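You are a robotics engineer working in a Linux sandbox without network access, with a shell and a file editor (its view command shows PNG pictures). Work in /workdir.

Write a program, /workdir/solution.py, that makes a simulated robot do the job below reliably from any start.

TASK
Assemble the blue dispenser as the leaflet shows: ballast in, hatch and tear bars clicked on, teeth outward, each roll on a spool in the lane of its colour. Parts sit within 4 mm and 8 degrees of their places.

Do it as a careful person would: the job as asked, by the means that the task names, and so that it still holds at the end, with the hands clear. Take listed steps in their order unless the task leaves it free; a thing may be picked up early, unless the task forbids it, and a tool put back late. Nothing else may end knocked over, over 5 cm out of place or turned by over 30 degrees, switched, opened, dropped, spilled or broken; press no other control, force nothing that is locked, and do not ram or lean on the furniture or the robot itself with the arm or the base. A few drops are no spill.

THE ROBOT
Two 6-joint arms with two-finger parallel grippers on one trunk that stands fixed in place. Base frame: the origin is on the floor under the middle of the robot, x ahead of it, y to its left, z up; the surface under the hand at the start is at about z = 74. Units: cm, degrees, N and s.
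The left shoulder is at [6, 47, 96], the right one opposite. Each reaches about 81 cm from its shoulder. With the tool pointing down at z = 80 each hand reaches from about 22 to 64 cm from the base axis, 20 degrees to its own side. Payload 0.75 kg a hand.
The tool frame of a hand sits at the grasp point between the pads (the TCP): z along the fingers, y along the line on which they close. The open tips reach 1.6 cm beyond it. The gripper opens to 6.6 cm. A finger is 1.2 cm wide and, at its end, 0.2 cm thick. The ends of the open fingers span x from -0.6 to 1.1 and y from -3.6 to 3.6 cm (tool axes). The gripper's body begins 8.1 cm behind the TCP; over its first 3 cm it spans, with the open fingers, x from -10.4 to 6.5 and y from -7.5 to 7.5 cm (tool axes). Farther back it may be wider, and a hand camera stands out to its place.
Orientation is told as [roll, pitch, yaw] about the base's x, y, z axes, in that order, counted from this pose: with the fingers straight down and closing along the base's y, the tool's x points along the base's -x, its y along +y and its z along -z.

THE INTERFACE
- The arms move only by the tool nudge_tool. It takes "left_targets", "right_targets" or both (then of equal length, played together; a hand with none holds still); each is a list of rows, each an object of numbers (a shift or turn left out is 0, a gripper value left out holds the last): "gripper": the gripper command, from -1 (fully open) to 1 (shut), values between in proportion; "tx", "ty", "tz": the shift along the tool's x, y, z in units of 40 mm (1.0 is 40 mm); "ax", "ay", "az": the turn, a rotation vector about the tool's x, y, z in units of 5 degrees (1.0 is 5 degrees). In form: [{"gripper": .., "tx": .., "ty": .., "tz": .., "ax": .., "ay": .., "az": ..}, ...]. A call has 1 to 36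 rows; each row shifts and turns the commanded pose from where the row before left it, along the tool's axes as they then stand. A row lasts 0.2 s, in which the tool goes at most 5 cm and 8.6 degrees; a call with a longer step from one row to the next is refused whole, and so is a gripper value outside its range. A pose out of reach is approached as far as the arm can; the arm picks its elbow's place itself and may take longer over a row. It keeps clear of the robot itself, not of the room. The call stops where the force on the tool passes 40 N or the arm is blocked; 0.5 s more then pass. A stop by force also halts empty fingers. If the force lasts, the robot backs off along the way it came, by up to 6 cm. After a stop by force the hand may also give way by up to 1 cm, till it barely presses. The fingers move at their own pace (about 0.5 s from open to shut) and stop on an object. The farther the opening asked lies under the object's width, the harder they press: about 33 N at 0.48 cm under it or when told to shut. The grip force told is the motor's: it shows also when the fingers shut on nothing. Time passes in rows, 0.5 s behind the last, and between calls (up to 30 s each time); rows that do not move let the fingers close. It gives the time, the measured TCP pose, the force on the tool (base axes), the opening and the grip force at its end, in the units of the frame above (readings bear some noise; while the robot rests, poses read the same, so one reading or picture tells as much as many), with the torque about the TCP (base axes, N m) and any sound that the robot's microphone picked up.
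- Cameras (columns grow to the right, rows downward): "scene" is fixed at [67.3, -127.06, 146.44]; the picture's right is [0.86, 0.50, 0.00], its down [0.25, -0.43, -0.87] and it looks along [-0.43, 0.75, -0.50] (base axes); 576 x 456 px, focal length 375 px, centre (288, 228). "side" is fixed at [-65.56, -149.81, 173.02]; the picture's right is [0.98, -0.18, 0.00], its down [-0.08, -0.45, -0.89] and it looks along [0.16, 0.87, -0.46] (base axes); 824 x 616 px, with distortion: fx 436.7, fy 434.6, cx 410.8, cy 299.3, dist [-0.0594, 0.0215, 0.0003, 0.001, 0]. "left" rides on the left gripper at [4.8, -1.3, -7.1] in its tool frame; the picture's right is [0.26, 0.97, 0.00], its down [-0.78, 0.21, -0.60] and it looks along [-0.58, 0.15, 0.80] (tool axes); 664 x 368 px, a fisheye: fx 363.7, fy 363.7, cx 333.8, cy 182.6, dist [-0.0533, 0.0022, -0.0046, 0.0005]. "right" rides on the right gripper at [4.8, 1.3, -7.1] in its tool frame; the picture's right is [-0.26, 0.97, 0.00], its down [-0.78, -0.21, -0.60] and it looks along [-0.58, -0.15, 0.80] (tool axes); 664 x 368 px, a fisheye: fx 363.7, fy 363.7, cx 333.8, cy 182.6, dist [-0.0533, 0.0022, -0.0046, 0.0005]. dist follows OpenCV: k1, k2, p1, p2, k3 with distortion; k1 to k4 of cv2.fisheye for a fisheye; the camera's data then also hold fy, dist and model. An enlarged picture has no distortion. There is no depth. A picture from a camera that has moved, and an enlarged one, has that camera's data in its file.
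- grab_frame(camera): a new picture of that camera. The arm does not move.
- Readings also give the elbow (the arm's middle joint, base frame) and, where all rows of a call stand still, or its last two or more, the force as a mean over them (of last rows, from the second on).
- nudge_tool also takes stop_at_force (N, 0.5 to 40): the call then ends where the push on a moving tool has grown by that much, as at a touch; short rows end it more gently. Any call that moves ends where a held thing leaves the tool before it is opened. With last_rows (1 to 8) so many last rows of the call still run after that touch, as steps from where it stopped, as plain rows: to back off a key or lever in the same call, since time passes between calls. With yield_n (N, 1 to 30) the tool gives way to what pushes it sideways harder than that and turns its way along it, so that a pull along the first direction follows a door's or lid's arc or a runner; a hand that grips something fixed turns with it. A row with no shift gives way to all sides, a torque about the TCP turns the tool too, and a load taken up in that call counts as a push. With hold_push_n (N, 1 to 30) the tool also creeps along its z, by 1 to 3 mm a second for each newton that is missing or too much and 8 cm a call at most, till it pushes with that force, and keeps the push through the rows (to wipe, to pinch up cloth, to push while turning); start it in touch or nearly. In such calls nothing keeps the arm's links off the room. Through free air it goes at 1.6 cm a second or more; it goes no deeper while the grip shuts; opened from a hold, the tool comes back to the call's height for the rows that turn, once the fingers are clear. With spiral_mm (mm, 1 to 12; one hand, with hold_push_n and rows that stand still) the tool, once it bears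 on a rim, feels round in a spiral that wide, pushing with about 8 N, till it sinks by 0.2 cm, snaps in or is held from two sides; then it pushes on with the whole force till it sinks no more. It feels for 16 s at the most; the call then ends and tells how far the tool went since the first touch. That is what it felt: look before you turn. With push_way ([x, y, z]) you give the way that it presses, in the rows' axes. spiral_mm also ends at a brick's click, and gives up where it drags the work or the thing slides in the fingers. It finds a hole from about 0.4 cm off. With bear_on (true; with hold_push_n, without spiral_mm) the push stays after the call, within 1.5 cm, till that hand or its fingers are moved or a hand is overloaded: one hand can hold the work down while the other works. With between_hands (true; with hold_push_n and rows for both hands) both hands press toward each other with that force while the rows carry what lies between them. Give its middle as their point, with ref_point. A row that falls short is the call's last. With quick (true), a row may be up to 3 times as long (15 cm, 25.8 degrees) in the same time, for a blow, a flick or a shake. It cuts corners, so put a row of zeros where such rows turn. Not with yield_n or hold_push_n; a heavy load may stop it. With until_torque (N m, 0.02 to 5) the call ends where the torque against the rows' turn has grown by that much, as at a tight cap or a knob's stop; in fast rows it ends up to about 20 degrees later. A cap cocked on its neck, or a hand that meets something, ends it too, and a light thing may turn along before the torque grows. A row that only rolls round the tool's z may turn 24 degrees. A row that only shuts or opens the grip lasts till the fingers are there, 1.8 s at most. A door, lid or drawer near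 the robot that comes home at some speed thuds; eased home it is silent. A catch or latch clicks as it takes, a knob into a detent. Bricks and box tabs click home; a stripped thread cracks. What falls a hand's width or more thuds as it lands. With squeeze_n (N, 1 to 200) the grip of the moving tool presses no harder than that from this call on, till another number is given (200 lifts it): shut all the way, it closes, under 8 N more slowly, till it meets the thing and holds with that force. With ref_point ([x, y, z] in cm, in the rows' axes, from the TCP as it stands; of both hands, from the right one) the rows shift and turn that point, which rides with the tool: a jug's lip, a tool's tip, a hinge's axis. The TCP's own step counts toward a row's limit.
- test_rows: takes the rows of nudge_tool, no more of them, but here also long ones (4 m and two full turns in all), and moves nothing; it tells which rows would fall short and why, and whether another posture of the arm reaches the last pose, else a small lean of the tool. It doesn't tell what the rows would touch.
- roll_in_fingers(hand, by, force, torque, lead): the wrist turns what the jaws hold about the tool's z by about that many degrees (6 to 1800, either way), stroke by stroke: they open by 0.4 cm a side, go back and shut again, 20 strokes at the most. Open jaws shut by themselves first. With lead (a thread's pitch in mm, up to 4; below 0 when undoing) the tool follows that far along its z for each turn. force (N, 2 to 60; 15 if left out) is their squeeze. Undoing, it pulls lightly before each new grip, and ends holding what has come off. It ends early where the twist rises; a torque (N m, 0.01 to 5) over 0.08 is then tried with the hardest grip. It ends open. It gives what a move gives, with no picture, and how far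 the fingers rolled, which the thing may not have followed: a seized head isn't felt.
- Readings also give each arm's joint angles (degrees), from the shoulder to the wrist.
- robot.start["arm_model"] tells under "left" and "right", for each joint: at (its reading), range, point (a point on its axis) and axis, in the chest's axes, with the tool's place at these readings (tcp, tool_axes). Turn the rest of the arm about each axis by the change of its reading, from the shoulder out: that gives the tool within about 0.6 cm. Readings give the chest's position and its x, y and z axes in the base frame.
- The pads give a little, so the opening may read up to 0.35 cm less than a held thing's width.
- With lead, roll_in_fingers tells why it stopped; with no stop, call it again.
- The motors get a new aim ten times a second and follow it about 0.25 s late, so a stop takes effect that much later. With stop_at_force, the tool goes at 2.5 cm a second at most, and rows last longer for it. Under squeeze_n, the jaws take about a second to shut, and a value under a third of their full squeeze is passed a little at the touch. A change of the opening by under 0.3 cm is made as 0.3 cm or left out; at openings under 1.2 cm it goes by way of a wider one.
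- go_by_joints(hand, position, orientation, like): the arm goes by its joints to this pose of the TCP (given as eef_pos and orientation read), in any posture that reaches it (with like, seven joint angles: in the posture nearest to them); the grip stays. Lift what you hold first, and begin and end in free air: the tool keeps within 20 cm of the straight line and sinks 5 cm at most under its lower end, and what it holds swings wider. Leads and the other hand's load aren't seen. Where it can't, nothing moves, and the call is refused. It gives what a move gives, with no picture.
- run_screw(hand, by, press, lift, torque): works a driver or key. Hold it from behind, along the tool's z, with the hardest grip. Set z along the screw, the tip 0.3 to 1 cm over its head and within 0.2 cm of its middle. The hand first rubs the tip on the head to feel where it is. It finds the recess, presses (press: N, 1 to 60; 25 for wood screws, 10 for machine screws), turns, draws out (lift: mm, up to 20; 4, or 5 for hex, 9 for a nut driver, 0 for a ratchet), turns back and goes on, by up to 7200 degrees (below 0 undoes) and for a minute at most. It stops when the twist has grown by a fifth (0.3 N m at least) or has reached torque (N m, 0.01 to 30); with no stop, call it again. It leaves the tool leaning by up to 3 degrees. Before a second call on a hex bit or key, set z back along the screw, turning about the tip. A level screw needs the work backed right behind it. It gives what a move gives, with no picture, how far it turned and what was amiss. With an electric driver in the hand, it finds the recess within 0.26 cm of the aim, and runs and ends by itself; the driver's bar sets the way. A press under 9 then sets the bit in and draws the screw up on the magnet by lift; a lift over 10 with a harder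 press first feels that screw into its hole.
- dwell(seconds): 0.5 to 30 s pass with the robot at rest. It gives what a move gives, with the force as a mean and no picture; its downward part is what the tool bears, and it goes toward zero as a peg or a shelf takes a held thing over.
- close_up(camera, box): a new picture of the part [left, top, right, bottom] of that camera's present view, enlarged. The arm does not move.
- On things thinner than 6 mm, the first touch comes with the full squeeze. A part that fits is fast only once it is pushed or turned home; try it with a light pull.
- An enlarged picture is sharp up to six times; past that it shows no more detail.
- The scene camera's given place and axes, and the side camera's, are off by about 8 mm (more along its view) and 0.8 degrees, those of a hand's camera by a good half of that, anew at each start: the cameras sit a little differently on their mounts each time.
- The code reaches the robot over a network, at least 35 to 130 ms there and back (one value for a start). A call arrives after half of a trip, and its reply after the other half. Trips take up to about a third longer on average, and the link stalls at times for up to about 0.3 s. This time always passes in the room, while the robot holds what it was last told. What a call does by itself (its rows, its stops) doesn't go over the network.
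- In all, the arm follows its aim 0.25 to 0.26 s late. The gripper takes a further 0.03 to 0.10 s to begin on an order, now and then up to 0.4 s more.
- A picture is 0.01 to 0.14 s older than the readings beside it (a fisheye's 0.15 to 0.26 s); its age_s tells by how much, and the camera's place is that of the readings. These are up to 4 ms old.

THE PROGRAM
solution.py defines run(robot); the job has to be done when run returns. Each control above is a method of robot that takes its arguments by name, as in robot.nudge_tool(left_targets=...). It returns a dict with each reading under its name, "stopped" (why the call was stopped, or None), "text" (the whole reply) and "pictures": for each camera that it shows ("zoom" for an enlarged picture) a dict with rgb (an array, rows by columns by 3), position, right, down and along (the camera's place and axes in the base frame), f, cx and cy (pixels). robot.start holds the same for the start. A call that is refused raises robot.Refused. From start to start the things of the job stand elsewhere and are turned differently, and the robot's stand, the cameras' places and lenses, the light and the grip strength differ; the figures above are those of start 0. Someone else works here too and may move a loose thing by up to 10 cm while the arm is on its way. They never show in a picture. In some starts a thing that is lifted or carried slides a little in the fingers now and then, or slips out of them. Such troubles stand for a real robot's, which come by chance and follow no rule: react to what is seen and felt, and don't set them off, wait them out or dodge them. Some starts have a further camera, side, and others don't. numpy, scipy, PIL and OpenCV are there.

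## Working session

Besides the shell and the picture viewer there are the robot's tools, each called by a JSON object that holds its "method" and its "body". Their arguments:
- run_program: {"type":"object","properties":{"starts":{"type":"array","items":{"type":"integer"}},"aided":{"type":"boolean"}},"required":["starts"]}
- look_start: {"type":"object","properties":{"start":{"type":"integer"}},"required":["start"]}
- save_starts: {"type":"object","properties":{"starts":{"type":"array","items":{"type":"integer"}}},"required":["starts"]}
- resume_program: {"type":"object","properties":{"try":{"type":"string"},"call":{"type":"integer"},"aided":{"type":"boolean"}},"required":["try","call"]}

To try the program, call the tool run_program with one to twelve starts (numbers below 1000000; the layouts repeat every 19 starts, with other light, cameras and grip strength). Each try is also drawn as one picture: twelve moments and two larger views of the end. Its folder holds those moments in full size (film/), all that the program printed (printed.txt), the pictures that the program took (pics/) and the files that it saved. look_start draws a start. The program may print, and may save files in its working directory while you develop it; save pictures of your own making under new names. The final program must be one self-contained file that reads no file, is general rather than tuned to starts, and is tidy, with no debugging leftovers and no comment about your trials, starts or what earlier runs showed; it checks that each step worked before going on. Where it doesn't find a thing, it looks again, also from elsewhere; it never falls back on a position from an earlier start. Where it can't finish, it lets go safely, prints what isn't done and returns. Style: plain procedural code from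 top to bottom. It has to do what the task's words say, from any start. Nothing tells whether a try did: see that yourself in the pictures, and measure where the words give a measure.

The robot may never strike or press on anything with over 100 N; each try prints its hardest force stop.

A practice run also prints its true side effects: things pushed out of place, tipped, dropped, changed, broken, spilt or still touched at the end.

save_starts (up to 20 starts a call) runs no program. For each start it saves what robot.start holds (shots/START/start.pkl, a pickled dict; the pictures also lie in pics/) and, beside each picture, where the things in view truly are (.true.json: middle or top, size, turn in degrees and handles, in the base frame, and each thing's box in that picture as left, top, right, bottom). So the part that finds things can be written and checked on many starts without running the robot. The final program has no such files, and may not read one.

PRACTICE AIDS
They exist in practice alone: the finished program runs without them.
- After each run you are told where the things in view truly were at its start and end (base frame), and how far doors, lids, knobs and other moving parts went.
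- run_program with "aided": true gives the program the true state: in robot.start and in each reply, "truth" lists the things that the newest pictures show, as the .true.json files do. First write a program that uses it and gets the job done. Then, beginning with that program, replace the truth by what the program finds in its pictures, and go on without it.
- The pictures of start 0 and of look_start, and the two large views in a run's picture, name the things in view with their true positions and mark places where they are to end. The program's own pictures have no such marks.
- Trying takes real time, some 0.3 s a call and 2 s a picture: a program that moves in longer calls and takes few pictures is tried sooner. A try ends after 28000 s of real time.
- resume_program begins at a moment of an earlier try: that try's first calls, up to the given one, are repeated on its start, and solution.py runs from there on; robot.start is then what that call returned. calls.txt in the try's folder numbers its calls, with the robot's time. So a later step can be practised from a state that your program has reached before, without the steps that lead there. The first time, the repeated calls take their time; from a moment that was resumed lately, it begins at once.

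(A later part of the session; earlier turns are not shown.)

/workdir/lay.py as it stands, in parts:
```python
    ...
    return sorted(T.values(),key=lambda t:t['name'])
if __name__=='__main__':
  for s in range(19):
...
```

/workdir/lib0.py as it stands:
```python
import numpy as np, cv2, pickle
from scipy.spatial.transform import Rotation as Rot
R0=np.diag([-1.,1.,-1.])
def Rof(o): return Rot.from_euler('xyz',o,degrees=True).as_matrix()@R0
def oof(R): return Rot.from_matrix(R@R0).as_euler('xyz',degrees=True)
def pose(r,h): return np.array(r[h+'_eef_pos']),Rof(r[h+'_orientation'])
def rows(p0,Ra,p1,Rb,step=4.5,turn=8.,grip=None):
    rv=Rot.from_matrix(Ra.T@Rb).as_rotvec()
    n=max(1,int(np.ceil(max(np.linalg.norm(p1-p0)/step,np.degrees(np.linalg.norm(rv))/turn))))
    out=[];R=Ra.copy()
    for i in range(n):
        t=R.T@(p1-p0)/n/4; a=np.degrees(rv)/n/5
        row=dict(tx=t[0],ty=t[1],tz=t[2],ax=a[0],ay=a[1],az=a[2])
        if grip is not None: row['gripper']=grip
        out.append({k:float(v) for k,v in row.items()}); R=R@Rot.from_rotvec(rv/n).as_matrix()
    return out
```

View /workdir/v/a.png

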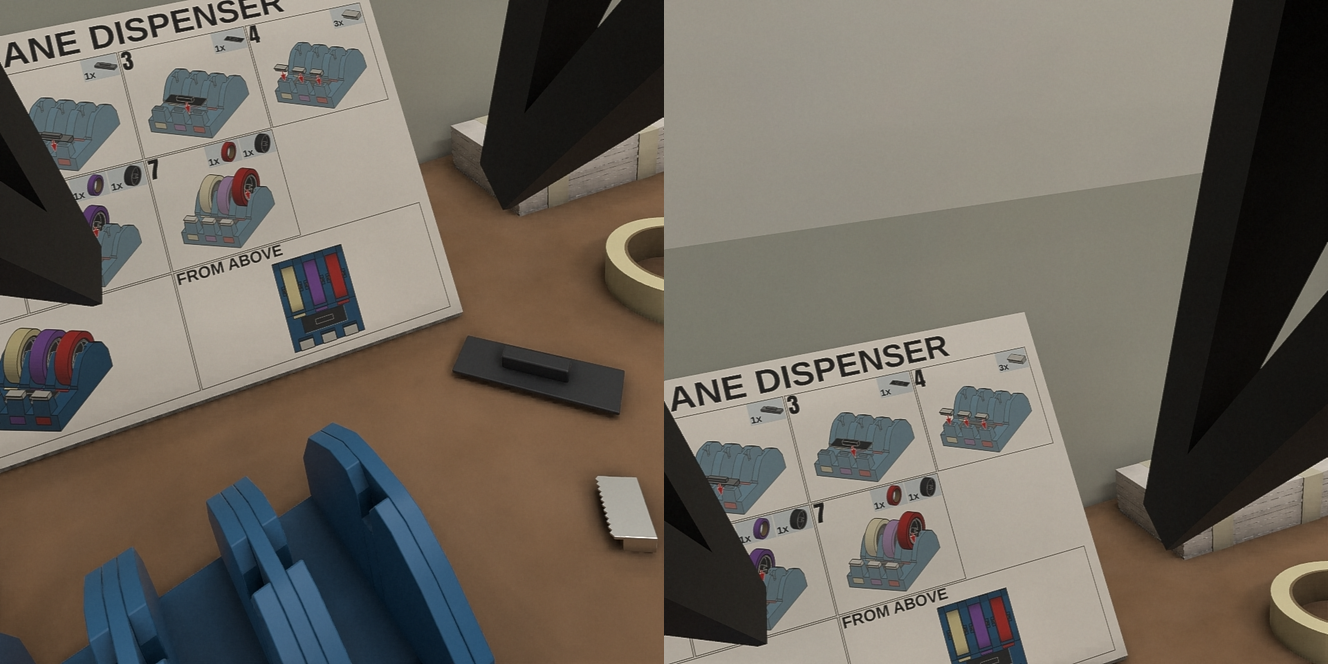

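View /workdir/runs/003_start0/pics/005_zoom.png

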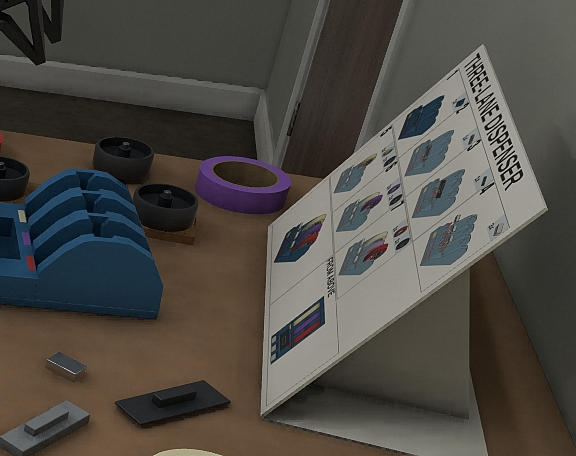

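```bash
cd /workdir; cat >> lib0.py <<'E'
def project(c,P):
    P=np.atleast_2d(np.array(P,float))-c['position']
    x,y,z=P@c['right'],P@c['down'],P@c['along']
    if c.get('model')=='fisheye':
        rr=np.hypot(x,y)+1e-9; th=np.arctan2(rr,z); k=c['dist']
        d=th*(1+k[0]*th**2+k[1]*th**4+k[2]*th**6+k[3]*th**8)
        return np.c_[c['cx']+c['f']*d*x/rr,c['cy']+c['fy']*d*y/rr]
    x,y=x/z,y/z
    if c.get('model')=='radial':
        k=c['dist'];r2=x*x+y*y;g=1+k[0]*r2+k[1]*r2**2+k[4]*r2**3
        x,y=x*g+2*k[2]*x*y+k[3]*(r2+2*x*x),y*g+k[2]*(r2+2*y*y)+2*k[3]*x*y
    return np.c_[c['cx']+c['f']*x,c['cy']+c.get('fy',c['f'])*y]
CAMS={'left':([4.8,-1.3,-7.1],[0.26,0.97,0],[-0.78,0.21,-0.60],[-0.58,0.15,0.80]),'right':([4.8,1.3,-7.1],[-0.26,0.97,0],[-0.78,-0.21,-0.60],[-0.58,-0.15,0.80])}
def handcam(r,h):
    p,R=pose(r,h);c=CAMS[h]
    return dict(position=p+R@c[0],right=R@c[1],down=R@c[2],along=R@c[3],f=363.7,fy=363.7,cx=333.8,cy=182.6,dist=[-0.0533,0.0022,-0.0046,0.0005],model='fisheye')
E
cat lib0.py > solution.py; cat >> solution.py <<'E'
def run(robot):
    r=robot.start
    def go(h,p,o,n=2,grip=None):
        nonlocal r
        for i in range(n):
            p0,Ra=pose(r,h)
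            r=robot.nudge_tool(**{h+'_targets':rows(p0,Ra,np.array(p,float),Rof(o),grip=grip)})
            print('GO',h,p,o,'->',r[h+'_eef_pos'],r[h+'_orientation'],r[h+'_contact_force'],r['stopped'])
    def zoom(h,P,half):
        c=handcam(r,h) if h in CAMS else robot.start['pictures'][h]
        u,v=project(c,P)[0]
        H,W=(368,664) if h in CAMS else c['rgb'].shape[:2]
        box=[max(0,int(u-half)),max(0,int(v-half)),min(W,int(u+half)),min(H,int(v+half))]
        try:
            z=robot.close_up(camera=h,box=box); print(h,P,box,z['text'])
        except robot.Refused as e: print('refused',box,e)
    go('right',[38,-25,100],[0,0,0])
    go('left',[50,10,105],[0,-20,0])
    robot.grab_frame(camera='left')
    zoom('left',[83,5,88],100)
    zoom('left',[83,-5,88],100)
    zoom('left',[78,5,80],100)
    go('left',[45,4,100],[0,15,0])
    zoom('left',[48.7,1.8,78],150)
    go('left',[33,4,95],[0,0,0])
    zoom('left',[48.7,1.8,78],150)
    zoom('left',[42,0,78],100)
    go('left',[35,22,92],[0,0,0])
    zoom('left',[38.3,17.6,76.7],70)
    zoom('left',[48.3,18.6,76.7],70)
    go('left',[45,33,88],[0,0,0])
    zoom('left',[50.8,33.2,76.7],70)
    go('left',[35,30,100],[0,0,0])
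    go('right',[34,-25.6,84],[0,0,0])
    zoom('right',[37.4,-25.6,74.5],50)
    go('right',[36,-15,84],[0,0,0])
    zoom('right',[41,-14.9,74.5],50)
    go('right',[50,-29,86],[0,0,0])
    zoom('right',[56.1,-29,75],100)
    zoom('scene',[48.7,1.8,78],40)
    zoom('scene',[56,-22,75],40)
    zoom('side',[48.7,1.8,78],40)
E
```

```text
(no output)
```

{"method": "run_program", "body": {"starts": [0]}}

```text
start 0: the program ran to its end; ended at 25 s after 36 calls; force stops 0; side effects: none; picture: runs/004_start0/film.png
truly, at the start (base frame, cm): blue dispenser body middle [48.7, 1.8, 78.6], turned -71.0 degrees; axle spool middle [38.3, 17.6, 76.7], turned 97.0 degrees; cream stay tape roll middle [70.6, -33.5, 75.5], turned 12.0 degrees; axle spool middle [50.8, 33.2, 76.2], turned -39.0 degrees; purple stay tape roll middle [65.6, 34.3, 75.5], turned -18.0 degrees; axle spool middle [58.1, 19.9, 76.7], turned 97.0 degrees; red stay tape roll middle [30.3, 27.9, 75.5], turned 93.0 degrees; iron ballast weight middle [56.1, -29.0, 75.0], turned 65.0 degrees; steel tear bar middle [37.4, -25.6, 74.5], turned 122.0 degrees; steel tear bar middle [41.0, -14.9, 74.5], turned 68.0 degrees; steel tear bar middle [55.4, -17.6, 74.5], turned 159.0 degrees; black ballast hatch middle [65.8, -18.3, 74.9], turned 50.0 degrees; spool board middle [48.2, 18.8, 74.6], turned -83.0 degrees
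truly, at the end (base frame, cm): blue dispenser body middle [48.7, 1.8, 78.6], turned -71.0 degrees; axle spool middle [38.3, 17.6, 76.7], turned 97.0 degrees; cream stay tape roll middle [70.6, -33.5, 75.5], turned 12.0 degrees; axle spool middle [50.8, 33.2, 76.2], turned -39.0 degrees; purple stay tape roll middle [65.6, 34.3, 75.5], turned -18.0 degrees; axle spool middle [58.1, 19.9, 76.7], turned 97.0 degrees; red stay tape roll middle [30.3, 27.9, 75.5], turned 93.0 degrees; iron ballast weight middle [56.1, -29.0, 75.0], turned 65.0 degrees; steel tear bar middle [37.4, -25.6, 74.5], turned 122.0 degrees; steel tear bar middle [41.0, -14.9, 74.5], turned 68.0 degrees; steel tear bar middle [55.4, -17.6, 74.5], turned 159.0 degrees; black ballast hatch middle [65.8, -18.3, 74.9], turned 50.0 degrees; spool board middle [48.2, 18.8, 74.6], turned -83.0 degrees; long partition middle [54.9, -60.2, 76.8], turned -82.0 degrees; long partition middle [50.4, -60.9, 76.8], turned -82.0 degrees; short partition middle [59.3, -59.6, 76.8], turned -82.0 degrees
5, 0] -> [49.14, 9.02, 103.96] [0.5, -14.2, 0.3] [-6.7, 8.6, -1.0] None
left [48.7, 1.8, 78] [119, 0, 419, 69] 1.73 times; it has an f, cx and cy of its own
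GO left [33, 4, 95] [0, 0, 0] -> [33.25, 4.06, 93.33] [1.4, 0.7, -0.4] [12.1, -19.0, 1.3] None
GO left [33, 4, 95] [0, 0, 0] -> [32.88, 4.01, 94.75] [0.3, 0.1, 0.2] [5.3, -6.4, -3.7] None
left [48.7, 1.8, 78] [109, 51, 409, 351] 1.70 times; it has an f, cx and cy of its own
left [42, 0, 78] [149, 29, 349, 229] 2.75 times; it has an f, cx and cy of its own
GO left [35, 22, 92] [0, 0, 0] -> [34.67, 21.66, 92.55] [-0.9, 0.2, 0.1] [10.6, -9.1, 0.1] None
GO left [35, 22, 92] [0, 0, 0] -> [34.98, 22.05, 92.48] [-1.0, -0.3, 0.0] [5.9, -5.7, 0.9] None
left [38.3, 17.6, 76.7] [190, 0, 330, 129] 3.94 times; it has an f, cx and cy of its own
left [48.3, 18.6, 76.7] [182, 110, 322, 250] 4.31 times; it has an f, cx and cy of its own
GO left [45, 33, 88] [0, 0, 0] -> [44.68, 32.92, 88.48] [-0.2, -0.1, -0.2] [-12.1, 4.8, 0.4] None
GO left [45, 33, 88] [0, 0, 0] -> [45.14, 33.05, 87.97] [-0.2, -0.1, -0.1] [-11.9, 3.4, 1.0] None
left [50.8, 33.2, 76.7] [242, 68, 382, 208] 4.47 times; it has an f, cx and cy of its own
GO left [35, 30, 100] [0, 0, 0] -> [35.45, 29.97, 98.98] [0.6, 0.5, 0.3] [5.8, -2.8, -2.3] None
GO left [35, 30, 100] [0, 0, 0] -> [34.88, 30.09, 100.04] [0.2, 0.1, 0.2] [4.4, -1.6, -4.5] None
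GO right [34, -25.6, 84] [0, 0, 0] -> [34.6, -25.58, 85.62] [0.9, -1.7, -0.2] [3.0, 2.0, 5.4] None
GO right [34, -25.6, 84] [0, 0, 0] -> [33.97, -25.62, 83.83] [0.0, -0.4, 0.2] [3.4, 0.9, 4.2] None
right [37.4, -25.6, 74.5] [301, 68, 401, 168] 6.25 times; it has an f, cx and cy of its own
GO right [36, -15, 84] [0, 0, 0] -> [35.67, -15.44, 83.45] [-0.2, 0.5, 0.4] [-9.5, -9.5, 0.3] None
GO right [36, -15, 84] [0, 0, 0] -> [36.01, -14.84, 84.03] [-0.3, 0.2, -0.2] [-9.9, -11.2, 0.2] None
right [41, -14.9, 74.5] [308, 94, 408, 194] 6.40 times; it has an f, cx and cy of its own
GO right [50, -29, 86] [0, 0, 0] -> [49.63, -28.57, 85.74] [0.2, 0.2, -0.2] [-15.5, -6.3, -0.4] None
GO right [50, -29, 86] [0, 0, 0] -> [50.04, -29.09, 86.03] [0.2, 0.2, -0.2] [-15.7, -5.1, -1.1] None
right [56.1, -29, 75] [262, 46, 462, 246] 3.01 times; it has an f, cx and cy of its own
scene [48.7, 1.8, 78] [379, 184, 459, 264] 5.70 times; it has an f, cx and cy of its own
scene [56, -22, 75] [382, 230, 462, 310] 5.70 times; it has an f, cx and cy of its own
side [48.7, 1.8, 78] [559, 272, 639, 352] 7.51 times; it has an f, cx and cy of its own
```

```bash
cd /workdir; ls runs/004_start0/pics/*.png; cat > mont.py <<'E'
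import sys,cv2,numpy as np,os
def mont(files,out,cols=2,size=664,flip=False,gamma=1.0):
    ims=[]
    for f in files:
        a=cv2.imread(f) if isinstance(f,str) else f
        if flip: a=a[::-1,::-1]
        s=size/max(a.shape[:2]); a=cv2.resize(a,None,fx=s,fy=s,interpolation=cv2.INTER_AREA if s<1 else cv2.INTER_CUBIC)
        if gamma!=1: a=(255*(a/255.)**gamma).astype(np.uint8)
        a=a.copy()
        if isinstance(f,str): cv2.putText(a,os.path.basename(f)[:-4],(4,16),0,0.5,(0,255,255),1)
        ims.append(a)
    H=max(a.shape[0] for a in ims)
    ims=[np.pad(a,((0,H-a.shape[0]),(0,size-a.shape[1]),(0,0))) for a in ims]
    while len(ims)%cols: ims.append(ims[0]*0)
    cv2.imwrite(out,np.vstack([np.hstack(ims[i:i+cols]) for i in range(0,len(ims),cols)]))
if __name__=='__main__':
    import argparse,glob
    p=argparse.ArgumentParser();p.add_argument('dir');p.add_argument('ids',nargs='*');p.add_argument('-o',default='v/a.png');p.add_argument('-c',type=int,default=2);p.add_argument('-s',type=int,default=664);p.add_argument('-f',action='store_true');p.add_argument('-g',type=float,default=1.)
    a=p.parse_args()
    d=a.dir if os.path.isdir(a.dir) and not a.dir.isdigit() else glob.glob(f'runs/{int(a.dir):03d}_*')[0]
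    fs=[]
    for i in a.ids:
        fs+=sorted(glob.glob(f'{d}/pics/{int(i):03d}_*.png')) if i.isdigit() else sorted(glob.glob(f'{d}/{i}'))
    mont(fs,a.o,a.c,a.s,a.f,a.g)
E
python3 mont.py 4 5 6 7 8 -f -g 0.8 -o v/a.png;python3 mont.py 4 14 15 18 19 -f -g 0.7 -o v/b.png; python3 mont.py 4 27 30 33 22 -f -g 0.8 -o v/c.png
```

```text
runs/004_start0/pics/000_left.png
runs/004_start0/pics/000_right.png
runs/004_start0/pics/000_scene.png
runs/004_start0/pics/000_side.png
runs/004_start0/pics/006_left.png
runs/004_start0/pics/007_zoom.png
runs/004_start0/pics/008_zoom.png
runs/004_start0/pics/009_zoom.png
runs/004_start0/pics/012_zoom.png
runs/004_start0/pics/015_zoom.png
runs/004_start0/pics/017_zoom.png
runs/004_start0/pics/020_zoom.png
runs/004_start0/pics/021_zoom.png
runs/004_start0/pics/025_zoom.png
runs/004_start0/pics/030_zoom.png
runs/004_start0/pics/034_zoom.png
runs/004_start0/pics/037_zoom.png
runs/004_start0/pics/038_zoom.png
runs/004_start0/pics/039_zoom.png
runs/004_start0/pics/040_zoom.png
```

View /workdir/v/a.png

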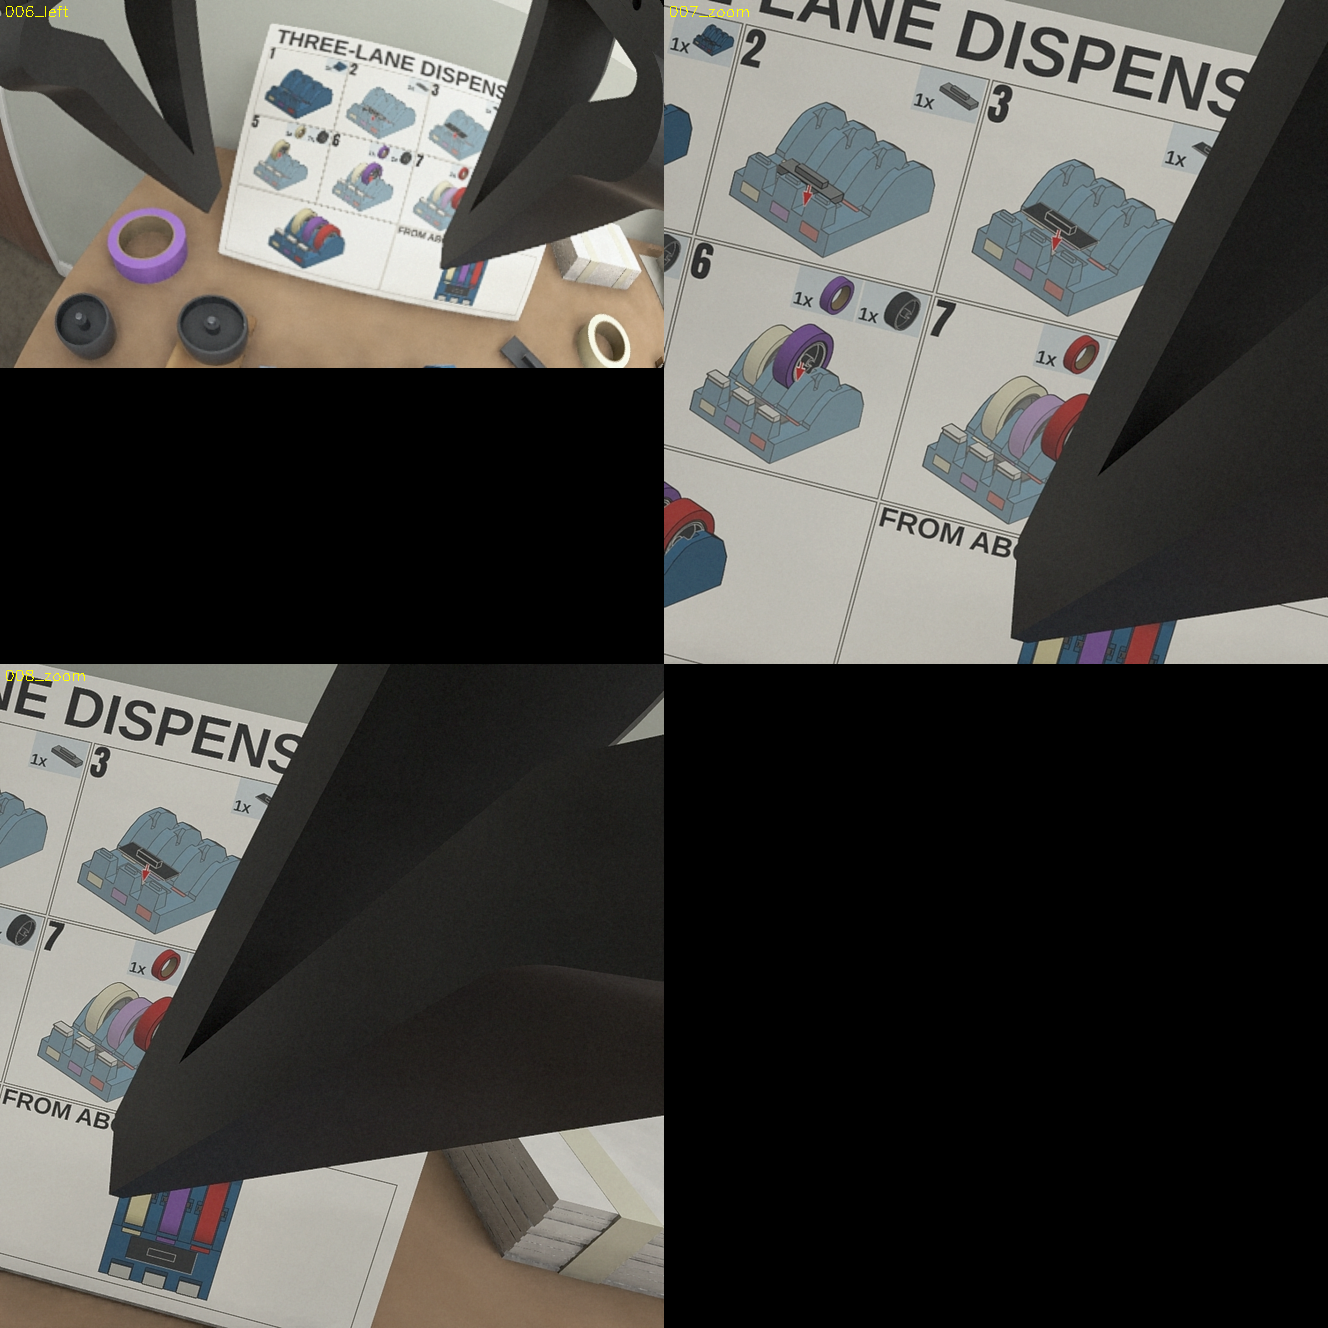

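View /workdir/v/b.png

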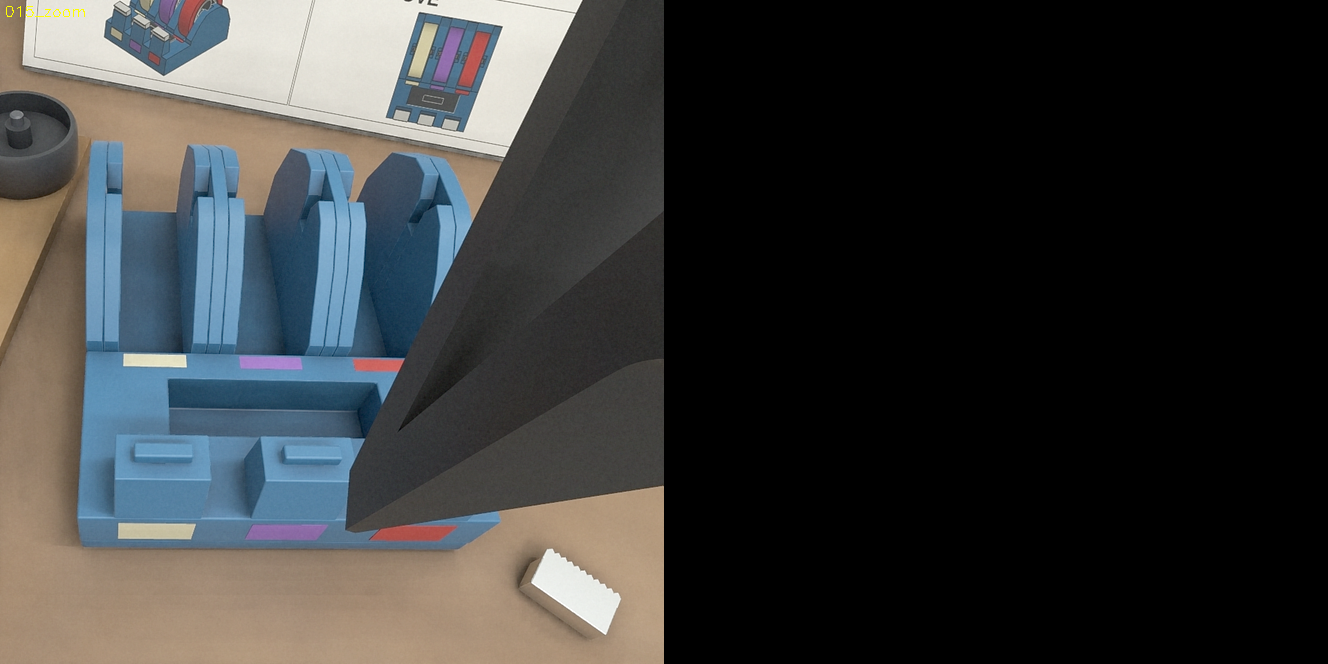

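View /workdir/v/c.png

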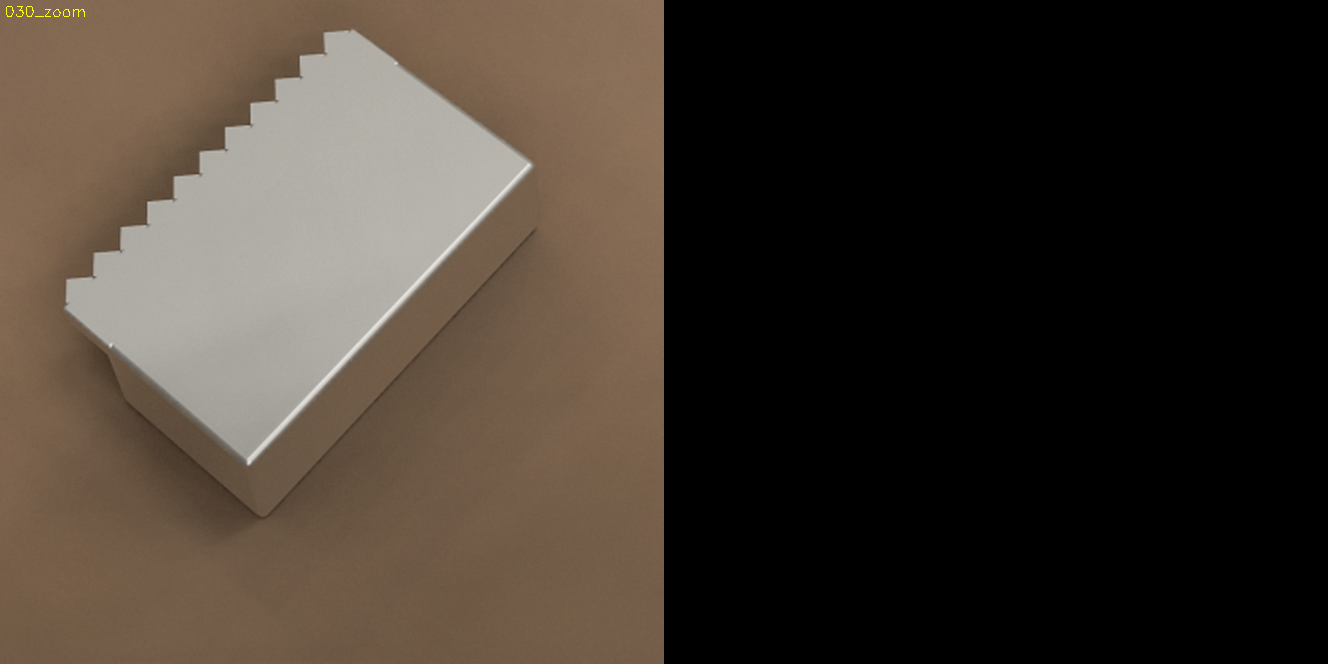

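```bash
cd /workdir; python3 mont.py 4 17 20 21 25 -f -g 0.6 -o v/a.png;python3 mont.py 4 37 38 39 40 -g 0.7 -o v/b.png; cat runs/004_start0/printed.txt | head -20
```

```text
GO right [38, -25, 100] [0, 0, 0] -> [38.06, -24.78, 99.27] [-0.1, 0.8, -0.1] [12.1, 9.5, 3.6] None
GO right [38, -25, 100] [0, 0, 0] -> [37.96, -25.06, 99.84] [0.2, 0.5, 0.0] [8.1, 7.8, -0.8] None
GO left [50, 10, 105] [0, -20, 0] -> [49.91, 10.11, 105.23] [-0.3, -19.9, -0.2] [-18.0, 18.3, -11.1] None
GO left [50, 10, 105] [0, -20, 0] -> [50.12, 9.97, 104.91] [0.4, -19.9, 0.0] [-18.6, 19.3, -10.5] None
left [83, 5, 88] [141, 99, 341, 299] 2.82 times; it has an f, cx and cy of its own
left [83, -5, 88] [67, 82, 267, 282] 2.28 times; it has an f, cx and cy of its own
left [78, 5, 80] [157, 25, 357, 225] 2.78 times; it has an f, cx and cy of its own
GO left [45, 4, 100] [0, 15, 0] -> [49.32, 9.11, 104.07] [0.4, -14.8, 0.6] [-10.7, 10.6, -4.7] None
GO left [45, 4, 100] [0, 15, 0] -> [49.14, 9.02, 103.96] [0.5, -14.2, 0.3] [-6.7, 8.6, -1.0] None
left [48.7, 1.8, 78] [119, 0, 419, 69] 1.73 times; it has an f, cx and cy of its own
GO left [33, 4, 95] [0, 0, 0] -> [33.25, 4.06, 93.33] [1.4, 0.7, -0.4] [12.1, -19.0, 1.3] None
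GO left [33, 4, 95] [0, 0, 0] -> [32.88, 4.01, 94.75] [0.3, 0.1, 0.2] [5.3, -6.4, -3.7] None
left [48.7, 1.8, 78] [109, 51, 409, 351] 1.70 times; it has an f, cx and cy of its own
left [42, 0, 78] [149, 29, 349, 229] 2.75 times; it has an f, cx and cy of its own
GO left [35, 22, 92] [0, 0, 0] -> [34.67, 21.66, 92.55] [-0.9, 0.2, 0.1] [10.6, -9.1, 0.1] None
GO left [35, 22, 92] [0, 0, 0] -> [34.98, 22.05, 92.48] [-1.0, -0.3, 0.0] [5.9, -5.7, 0.9] None
left [38.3, 17.6, 76.7] [190, 0, 330, 129] 3.94 times; it has an f, cx and cy of its own
left [48.3, 18.6, 76.7] [182, 110, 322, 250] 4.31 times; it has an f, cx and cy of its own
GO left [45, 33, 88] [0, 0, 0] -> [44.68, 32.92, 88.48] [-0.2, -0.1, -0.2] [-12.1, 4.8, 0.4] None
GO left [45, 33, 88] [0, 0, 0] -> [45.14, 33.05, 87.97] [-0.2, -0.1, -0.1] [-11.9, 3.4, 1.0] None
```

View /workdir/v/a.png

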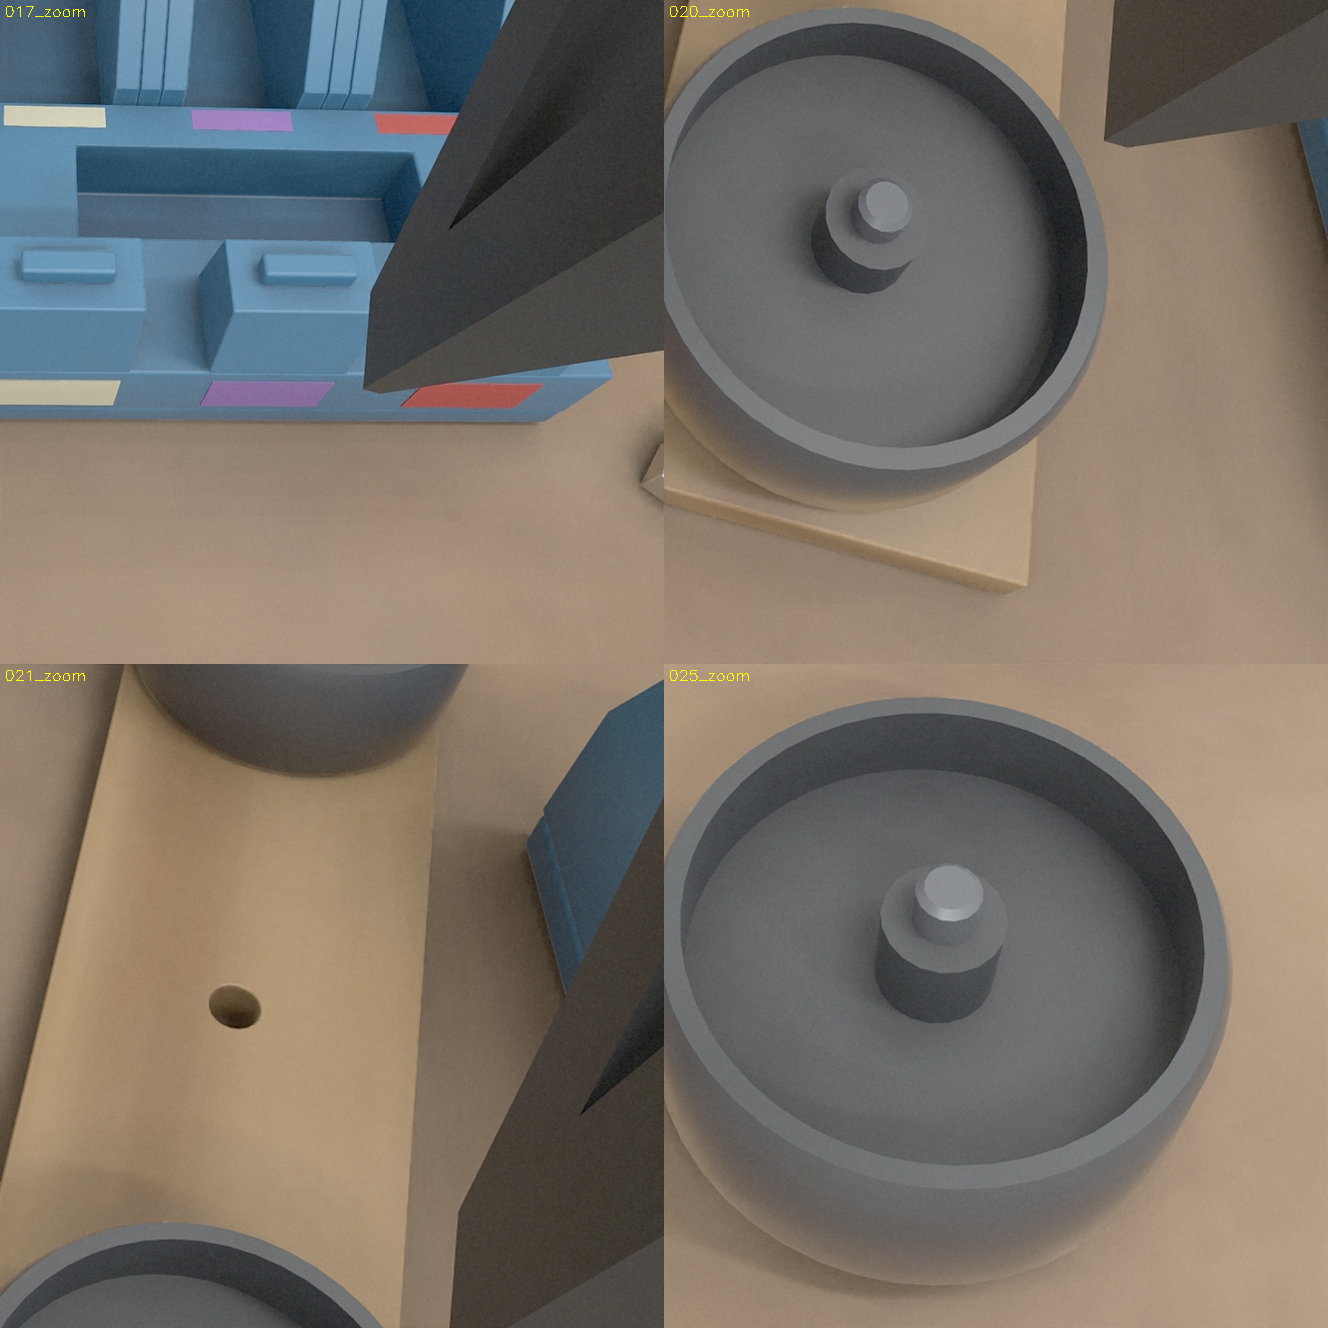

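View /workdir/v/b.png

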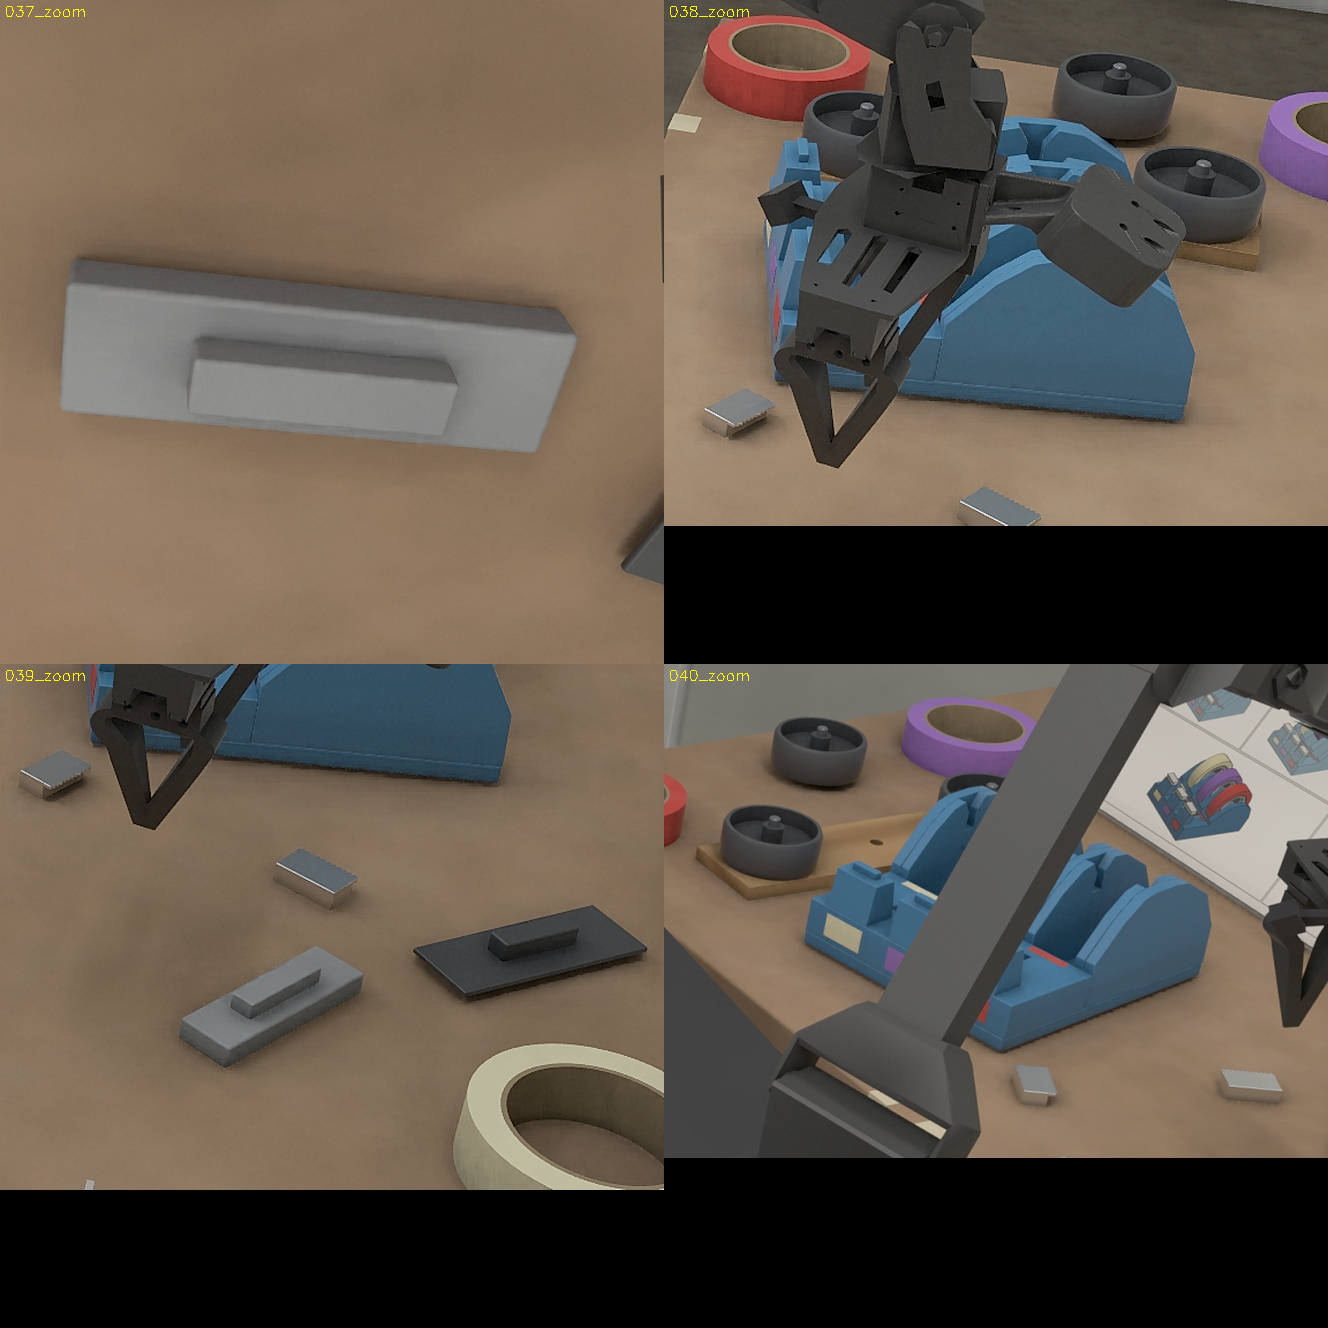

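```bash
cd /workdir; cat > kin0.py <<'E'
import numpy as np,pickle
from scipy.spatial.transform import Rotation as Rot
def fk_model(m,q):
    R=np.eye(3);t=np.zeros(3);pts=[];axs=[]
    for a,p,ax,qq in zip(m['at'],m['point'],m['axis'],q):
        p=np.array(p);ax=np.array(ax)
        pts.append(R@p+t);axs.append(R@ax)
        if np.linalg.norm(ax)<.5: continue
        Ri=Rot.from_rotvec(ax/np.linalg.norm(ax)*np.radians(qq-a)).as_matrix()
        t=R@(p-Ri@p)+t;R=R@Ri
    return R@m['tcp']+t,R@np.array(m['tool_axes']).T,np.array(pts),np.array(axs)
if __name__=='__main__':
  np.set_printoptions(precision=3,suppress=True)
  for s in (0,5,9):
    d=pickle.load(open(f'shots/{s}/start.pkl','rb'))
    for h in ('left','right'):
        p,R,pts,axs=fk_model(d['arm_model'][h],[0]*7)
        print(s,h,p);print(R.round(3).tolist());print(pts.round(2).tolist());print(axs.round(3).tolist())
E
python3 kin0.py
cat lib0.py > solution.py; cat >> solution.py <<'E'
import time
def run(robot):
    r=robot.start
    def show(tag,h):
        print(tag,r['clock'],r[h+'_eef_pos'],r[h+'_orientation'],r[h+'_contact_force'],r[h+'_joint angles'],r['stopped'])
    def go(h,p,o,n=1,grip=None,**k):
        nonlocal r
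        for i in range(n):
            p0,Ra=pose(r,h)
            r=robot.nudge_tool(**{h+'_targets':rows(p0,Ra,np.array(p,float),Rof(o),grip=grip,**k)})
            show(f'GO {p} {o}',h)
    def step(h,rs,tag):
        nonlocal r
        t=time.time()
        r=robot.nudge_tool(**{h+'_targets':rs}); show(tag+' %.2f'%(time.time()-t),h)
    h='right'
    go(h,[40,-25,86],[0,0,0])
    for i in range(3): step(h,[{}],'still')
    for ax in ('tx','ty','tz'):
        for sg in (1,-1):
            for i in range(8): step(h,[{ax:sg*0.025}],f'{ax}{sg} 1mm')
    for i in range(3): step(h,[{}],'still')
    for ax in ('tx','ty','tz'):
        for sg in (1,-1):
            for i in range(3): step(h,[{ax:sg*0.1}],f'{ax}{sg} 4mm')
    for ax in ('ax','ay','az'):
        for sg in (1,-1):
            for i in range(3): step(h,[{ax:sg*0.2}],f'{ax}{sg} 1deg')
    go(h,[50,-10,90],[0,-15,30])
    for i in range(4): step(h,[{}],'still')
    go(h,[40,-25,86],[0,0,0],step=2,turn=4)
    for i in range(4): step(h,[{}],'still')
    for g in (-0.5,0,0.5,0.8,0.9,1,0.7,-1):
        r=robot.nudge_tool(right_targets=[{'gripper':g}]);print(g,r['clock'],r['right_opening'],r['right_grasp_force'])
E
```

```text
0 left [11.951 47.    79.971]
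[[1.0, 0.001, -0.001], [-0.001, 1.0, 0.0], [0.001, 0.0, 1.0]]
[[6.0, 47.0, -4.8], [6.0, 47.0, 0.0], [6.0, 47.0, 0.0], [11.95, 47.0, 30.0], [11.95, 47.0, 50.0], [11.95, 47.0, 60.0], [11.95, 47.01, 70.47]]
[[0.0, 0.0, -1.0], [0.0, 1.0, 0.0], [0.0, 0.0, 0.0], [0.0, 1.0, -0.0], [0.0, -0.0, -1.0], [0.0, 1.0, -0.0], [-0.0, -0.0, -1.0]]
0 right [ 11.965 -46.995  79.975]
[[1.0, -0.001, -0.001], [0.001, 1.0, 0.0], [0.001, -0.0, 1.0]]
[[6.0, -47.0, -4.81], [6.0, -47.0, 0.0], [6.0, -47.0, 0.0], [11.96, -47.0, 30.0], [11.96, -47.0, 49.99], [11.96, -47.0, 60.0], [11.97, -47.0, 70.47]]
[[0.0, 0.0, 1.0], [-0.0, 1.0, 0.0], [0.0, 0.0, 0.0], [-0.0, 1.0, -0.0], [0.0, 0.0, 1.0], [0.0, 1.0, -0.0], [0.0, 0.0, 1.0]]
5 left [11.945 46.998 79.976]
[[1.0, 0.001, -0.001], [-0.001, 1.0, 0.0], [0.001, -0.0, 1.0]]
[[6.0, 47.0, -4.8], [6.0, 47.0, 0.0], [6.0, 47.0, 0.0], [11.96, 47.0, 30.0], [11.95, 46.99, 50.0], [11.96, 47.0, 60.0], [11.96, 46.99, 70.47]]
[[0.0, 0.0, -1.0], [0.0, 1.0, 0.0], [0.0, 0.0, 0.0], [0.0, 1.0, 0.0], [-0.0, 0.0, -1.0], [0.0, 1.0, -0.0], [-0.0, -0.0, -1.0]]
5 right [ 11.945 -46.994  79.969]
[[1.0, -0.001, -0.001], [0.001, 1.0, -0.0], [0.001, 0.0, 1.0]]
[[6.0, -47.0, -4.81], [6.0, -47.0, 0.0], [6.0, -47.0, 0.0], [11.95, -47.01, 30.0], [11.95, -47.0, 50.0], [11.95, -47.0, 60.0], [11.95, -47.0, 70.47]]
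[[0.0, 0.0, 1.0], [0.0, 1.0, 0.0], [0.0, 0.0, 0.0], [0.0, 1.0, 0.0], [-0.0, 0.0, 1.0], [-0.0, 1.0, -0.0], [0.0, -0.0, 1.0]]
9 left [11.953 47.002 79.968]
[[1.0, 0.001, -0.001], [-0.001, 1.0, 0.0], [0.001, -0.0, 1.0]]
[[6.0, 47.0, -4.81], [6.0, 47.0, 0.0], [6.0, 47.0, 0.0], [11.96, 47.0, 30.0], [11.96, 47.0, 50.0], [11.96, 46.99, 60.0], [11.96, 47.0, 70.47]]
[[0.0, 0.0, -1.0], [0.0, 1.0, 0.0], [0.0, 0.0, 0.0], [0.0, 1.0, 0.0], [-0.0, 0.0, -1.0], [-0.0, 1.0, 0.0], [-0.0, -0.0, -1.0]]
9 right [ 11.939 -46.999  79.967]
[[1.0, -0.001, -0.001], [0.001, 1.0, -0.0], [0.001, 0.0, 1.0]]
[[6.0, -47.0, -4.8], [6.0, -47.0, 0.0], [6.0, -47.0, 0.0], [11.95, -47.0, 30.0], [11.96, -47.0, 50.0], [11.95, -47.0, 60.0], [11.95, -47.0, 70.47]]
[[0.0, 0.0, 1.0], [-0.0, 1.0, 0.0], [0.0, 0.0, 0.0], [-0.0, 1.0, -0.0], [0.0, -0.0, 1.0], [0.0, 1.0, 0.0], [0.0, -0.0, 1.0]]
```

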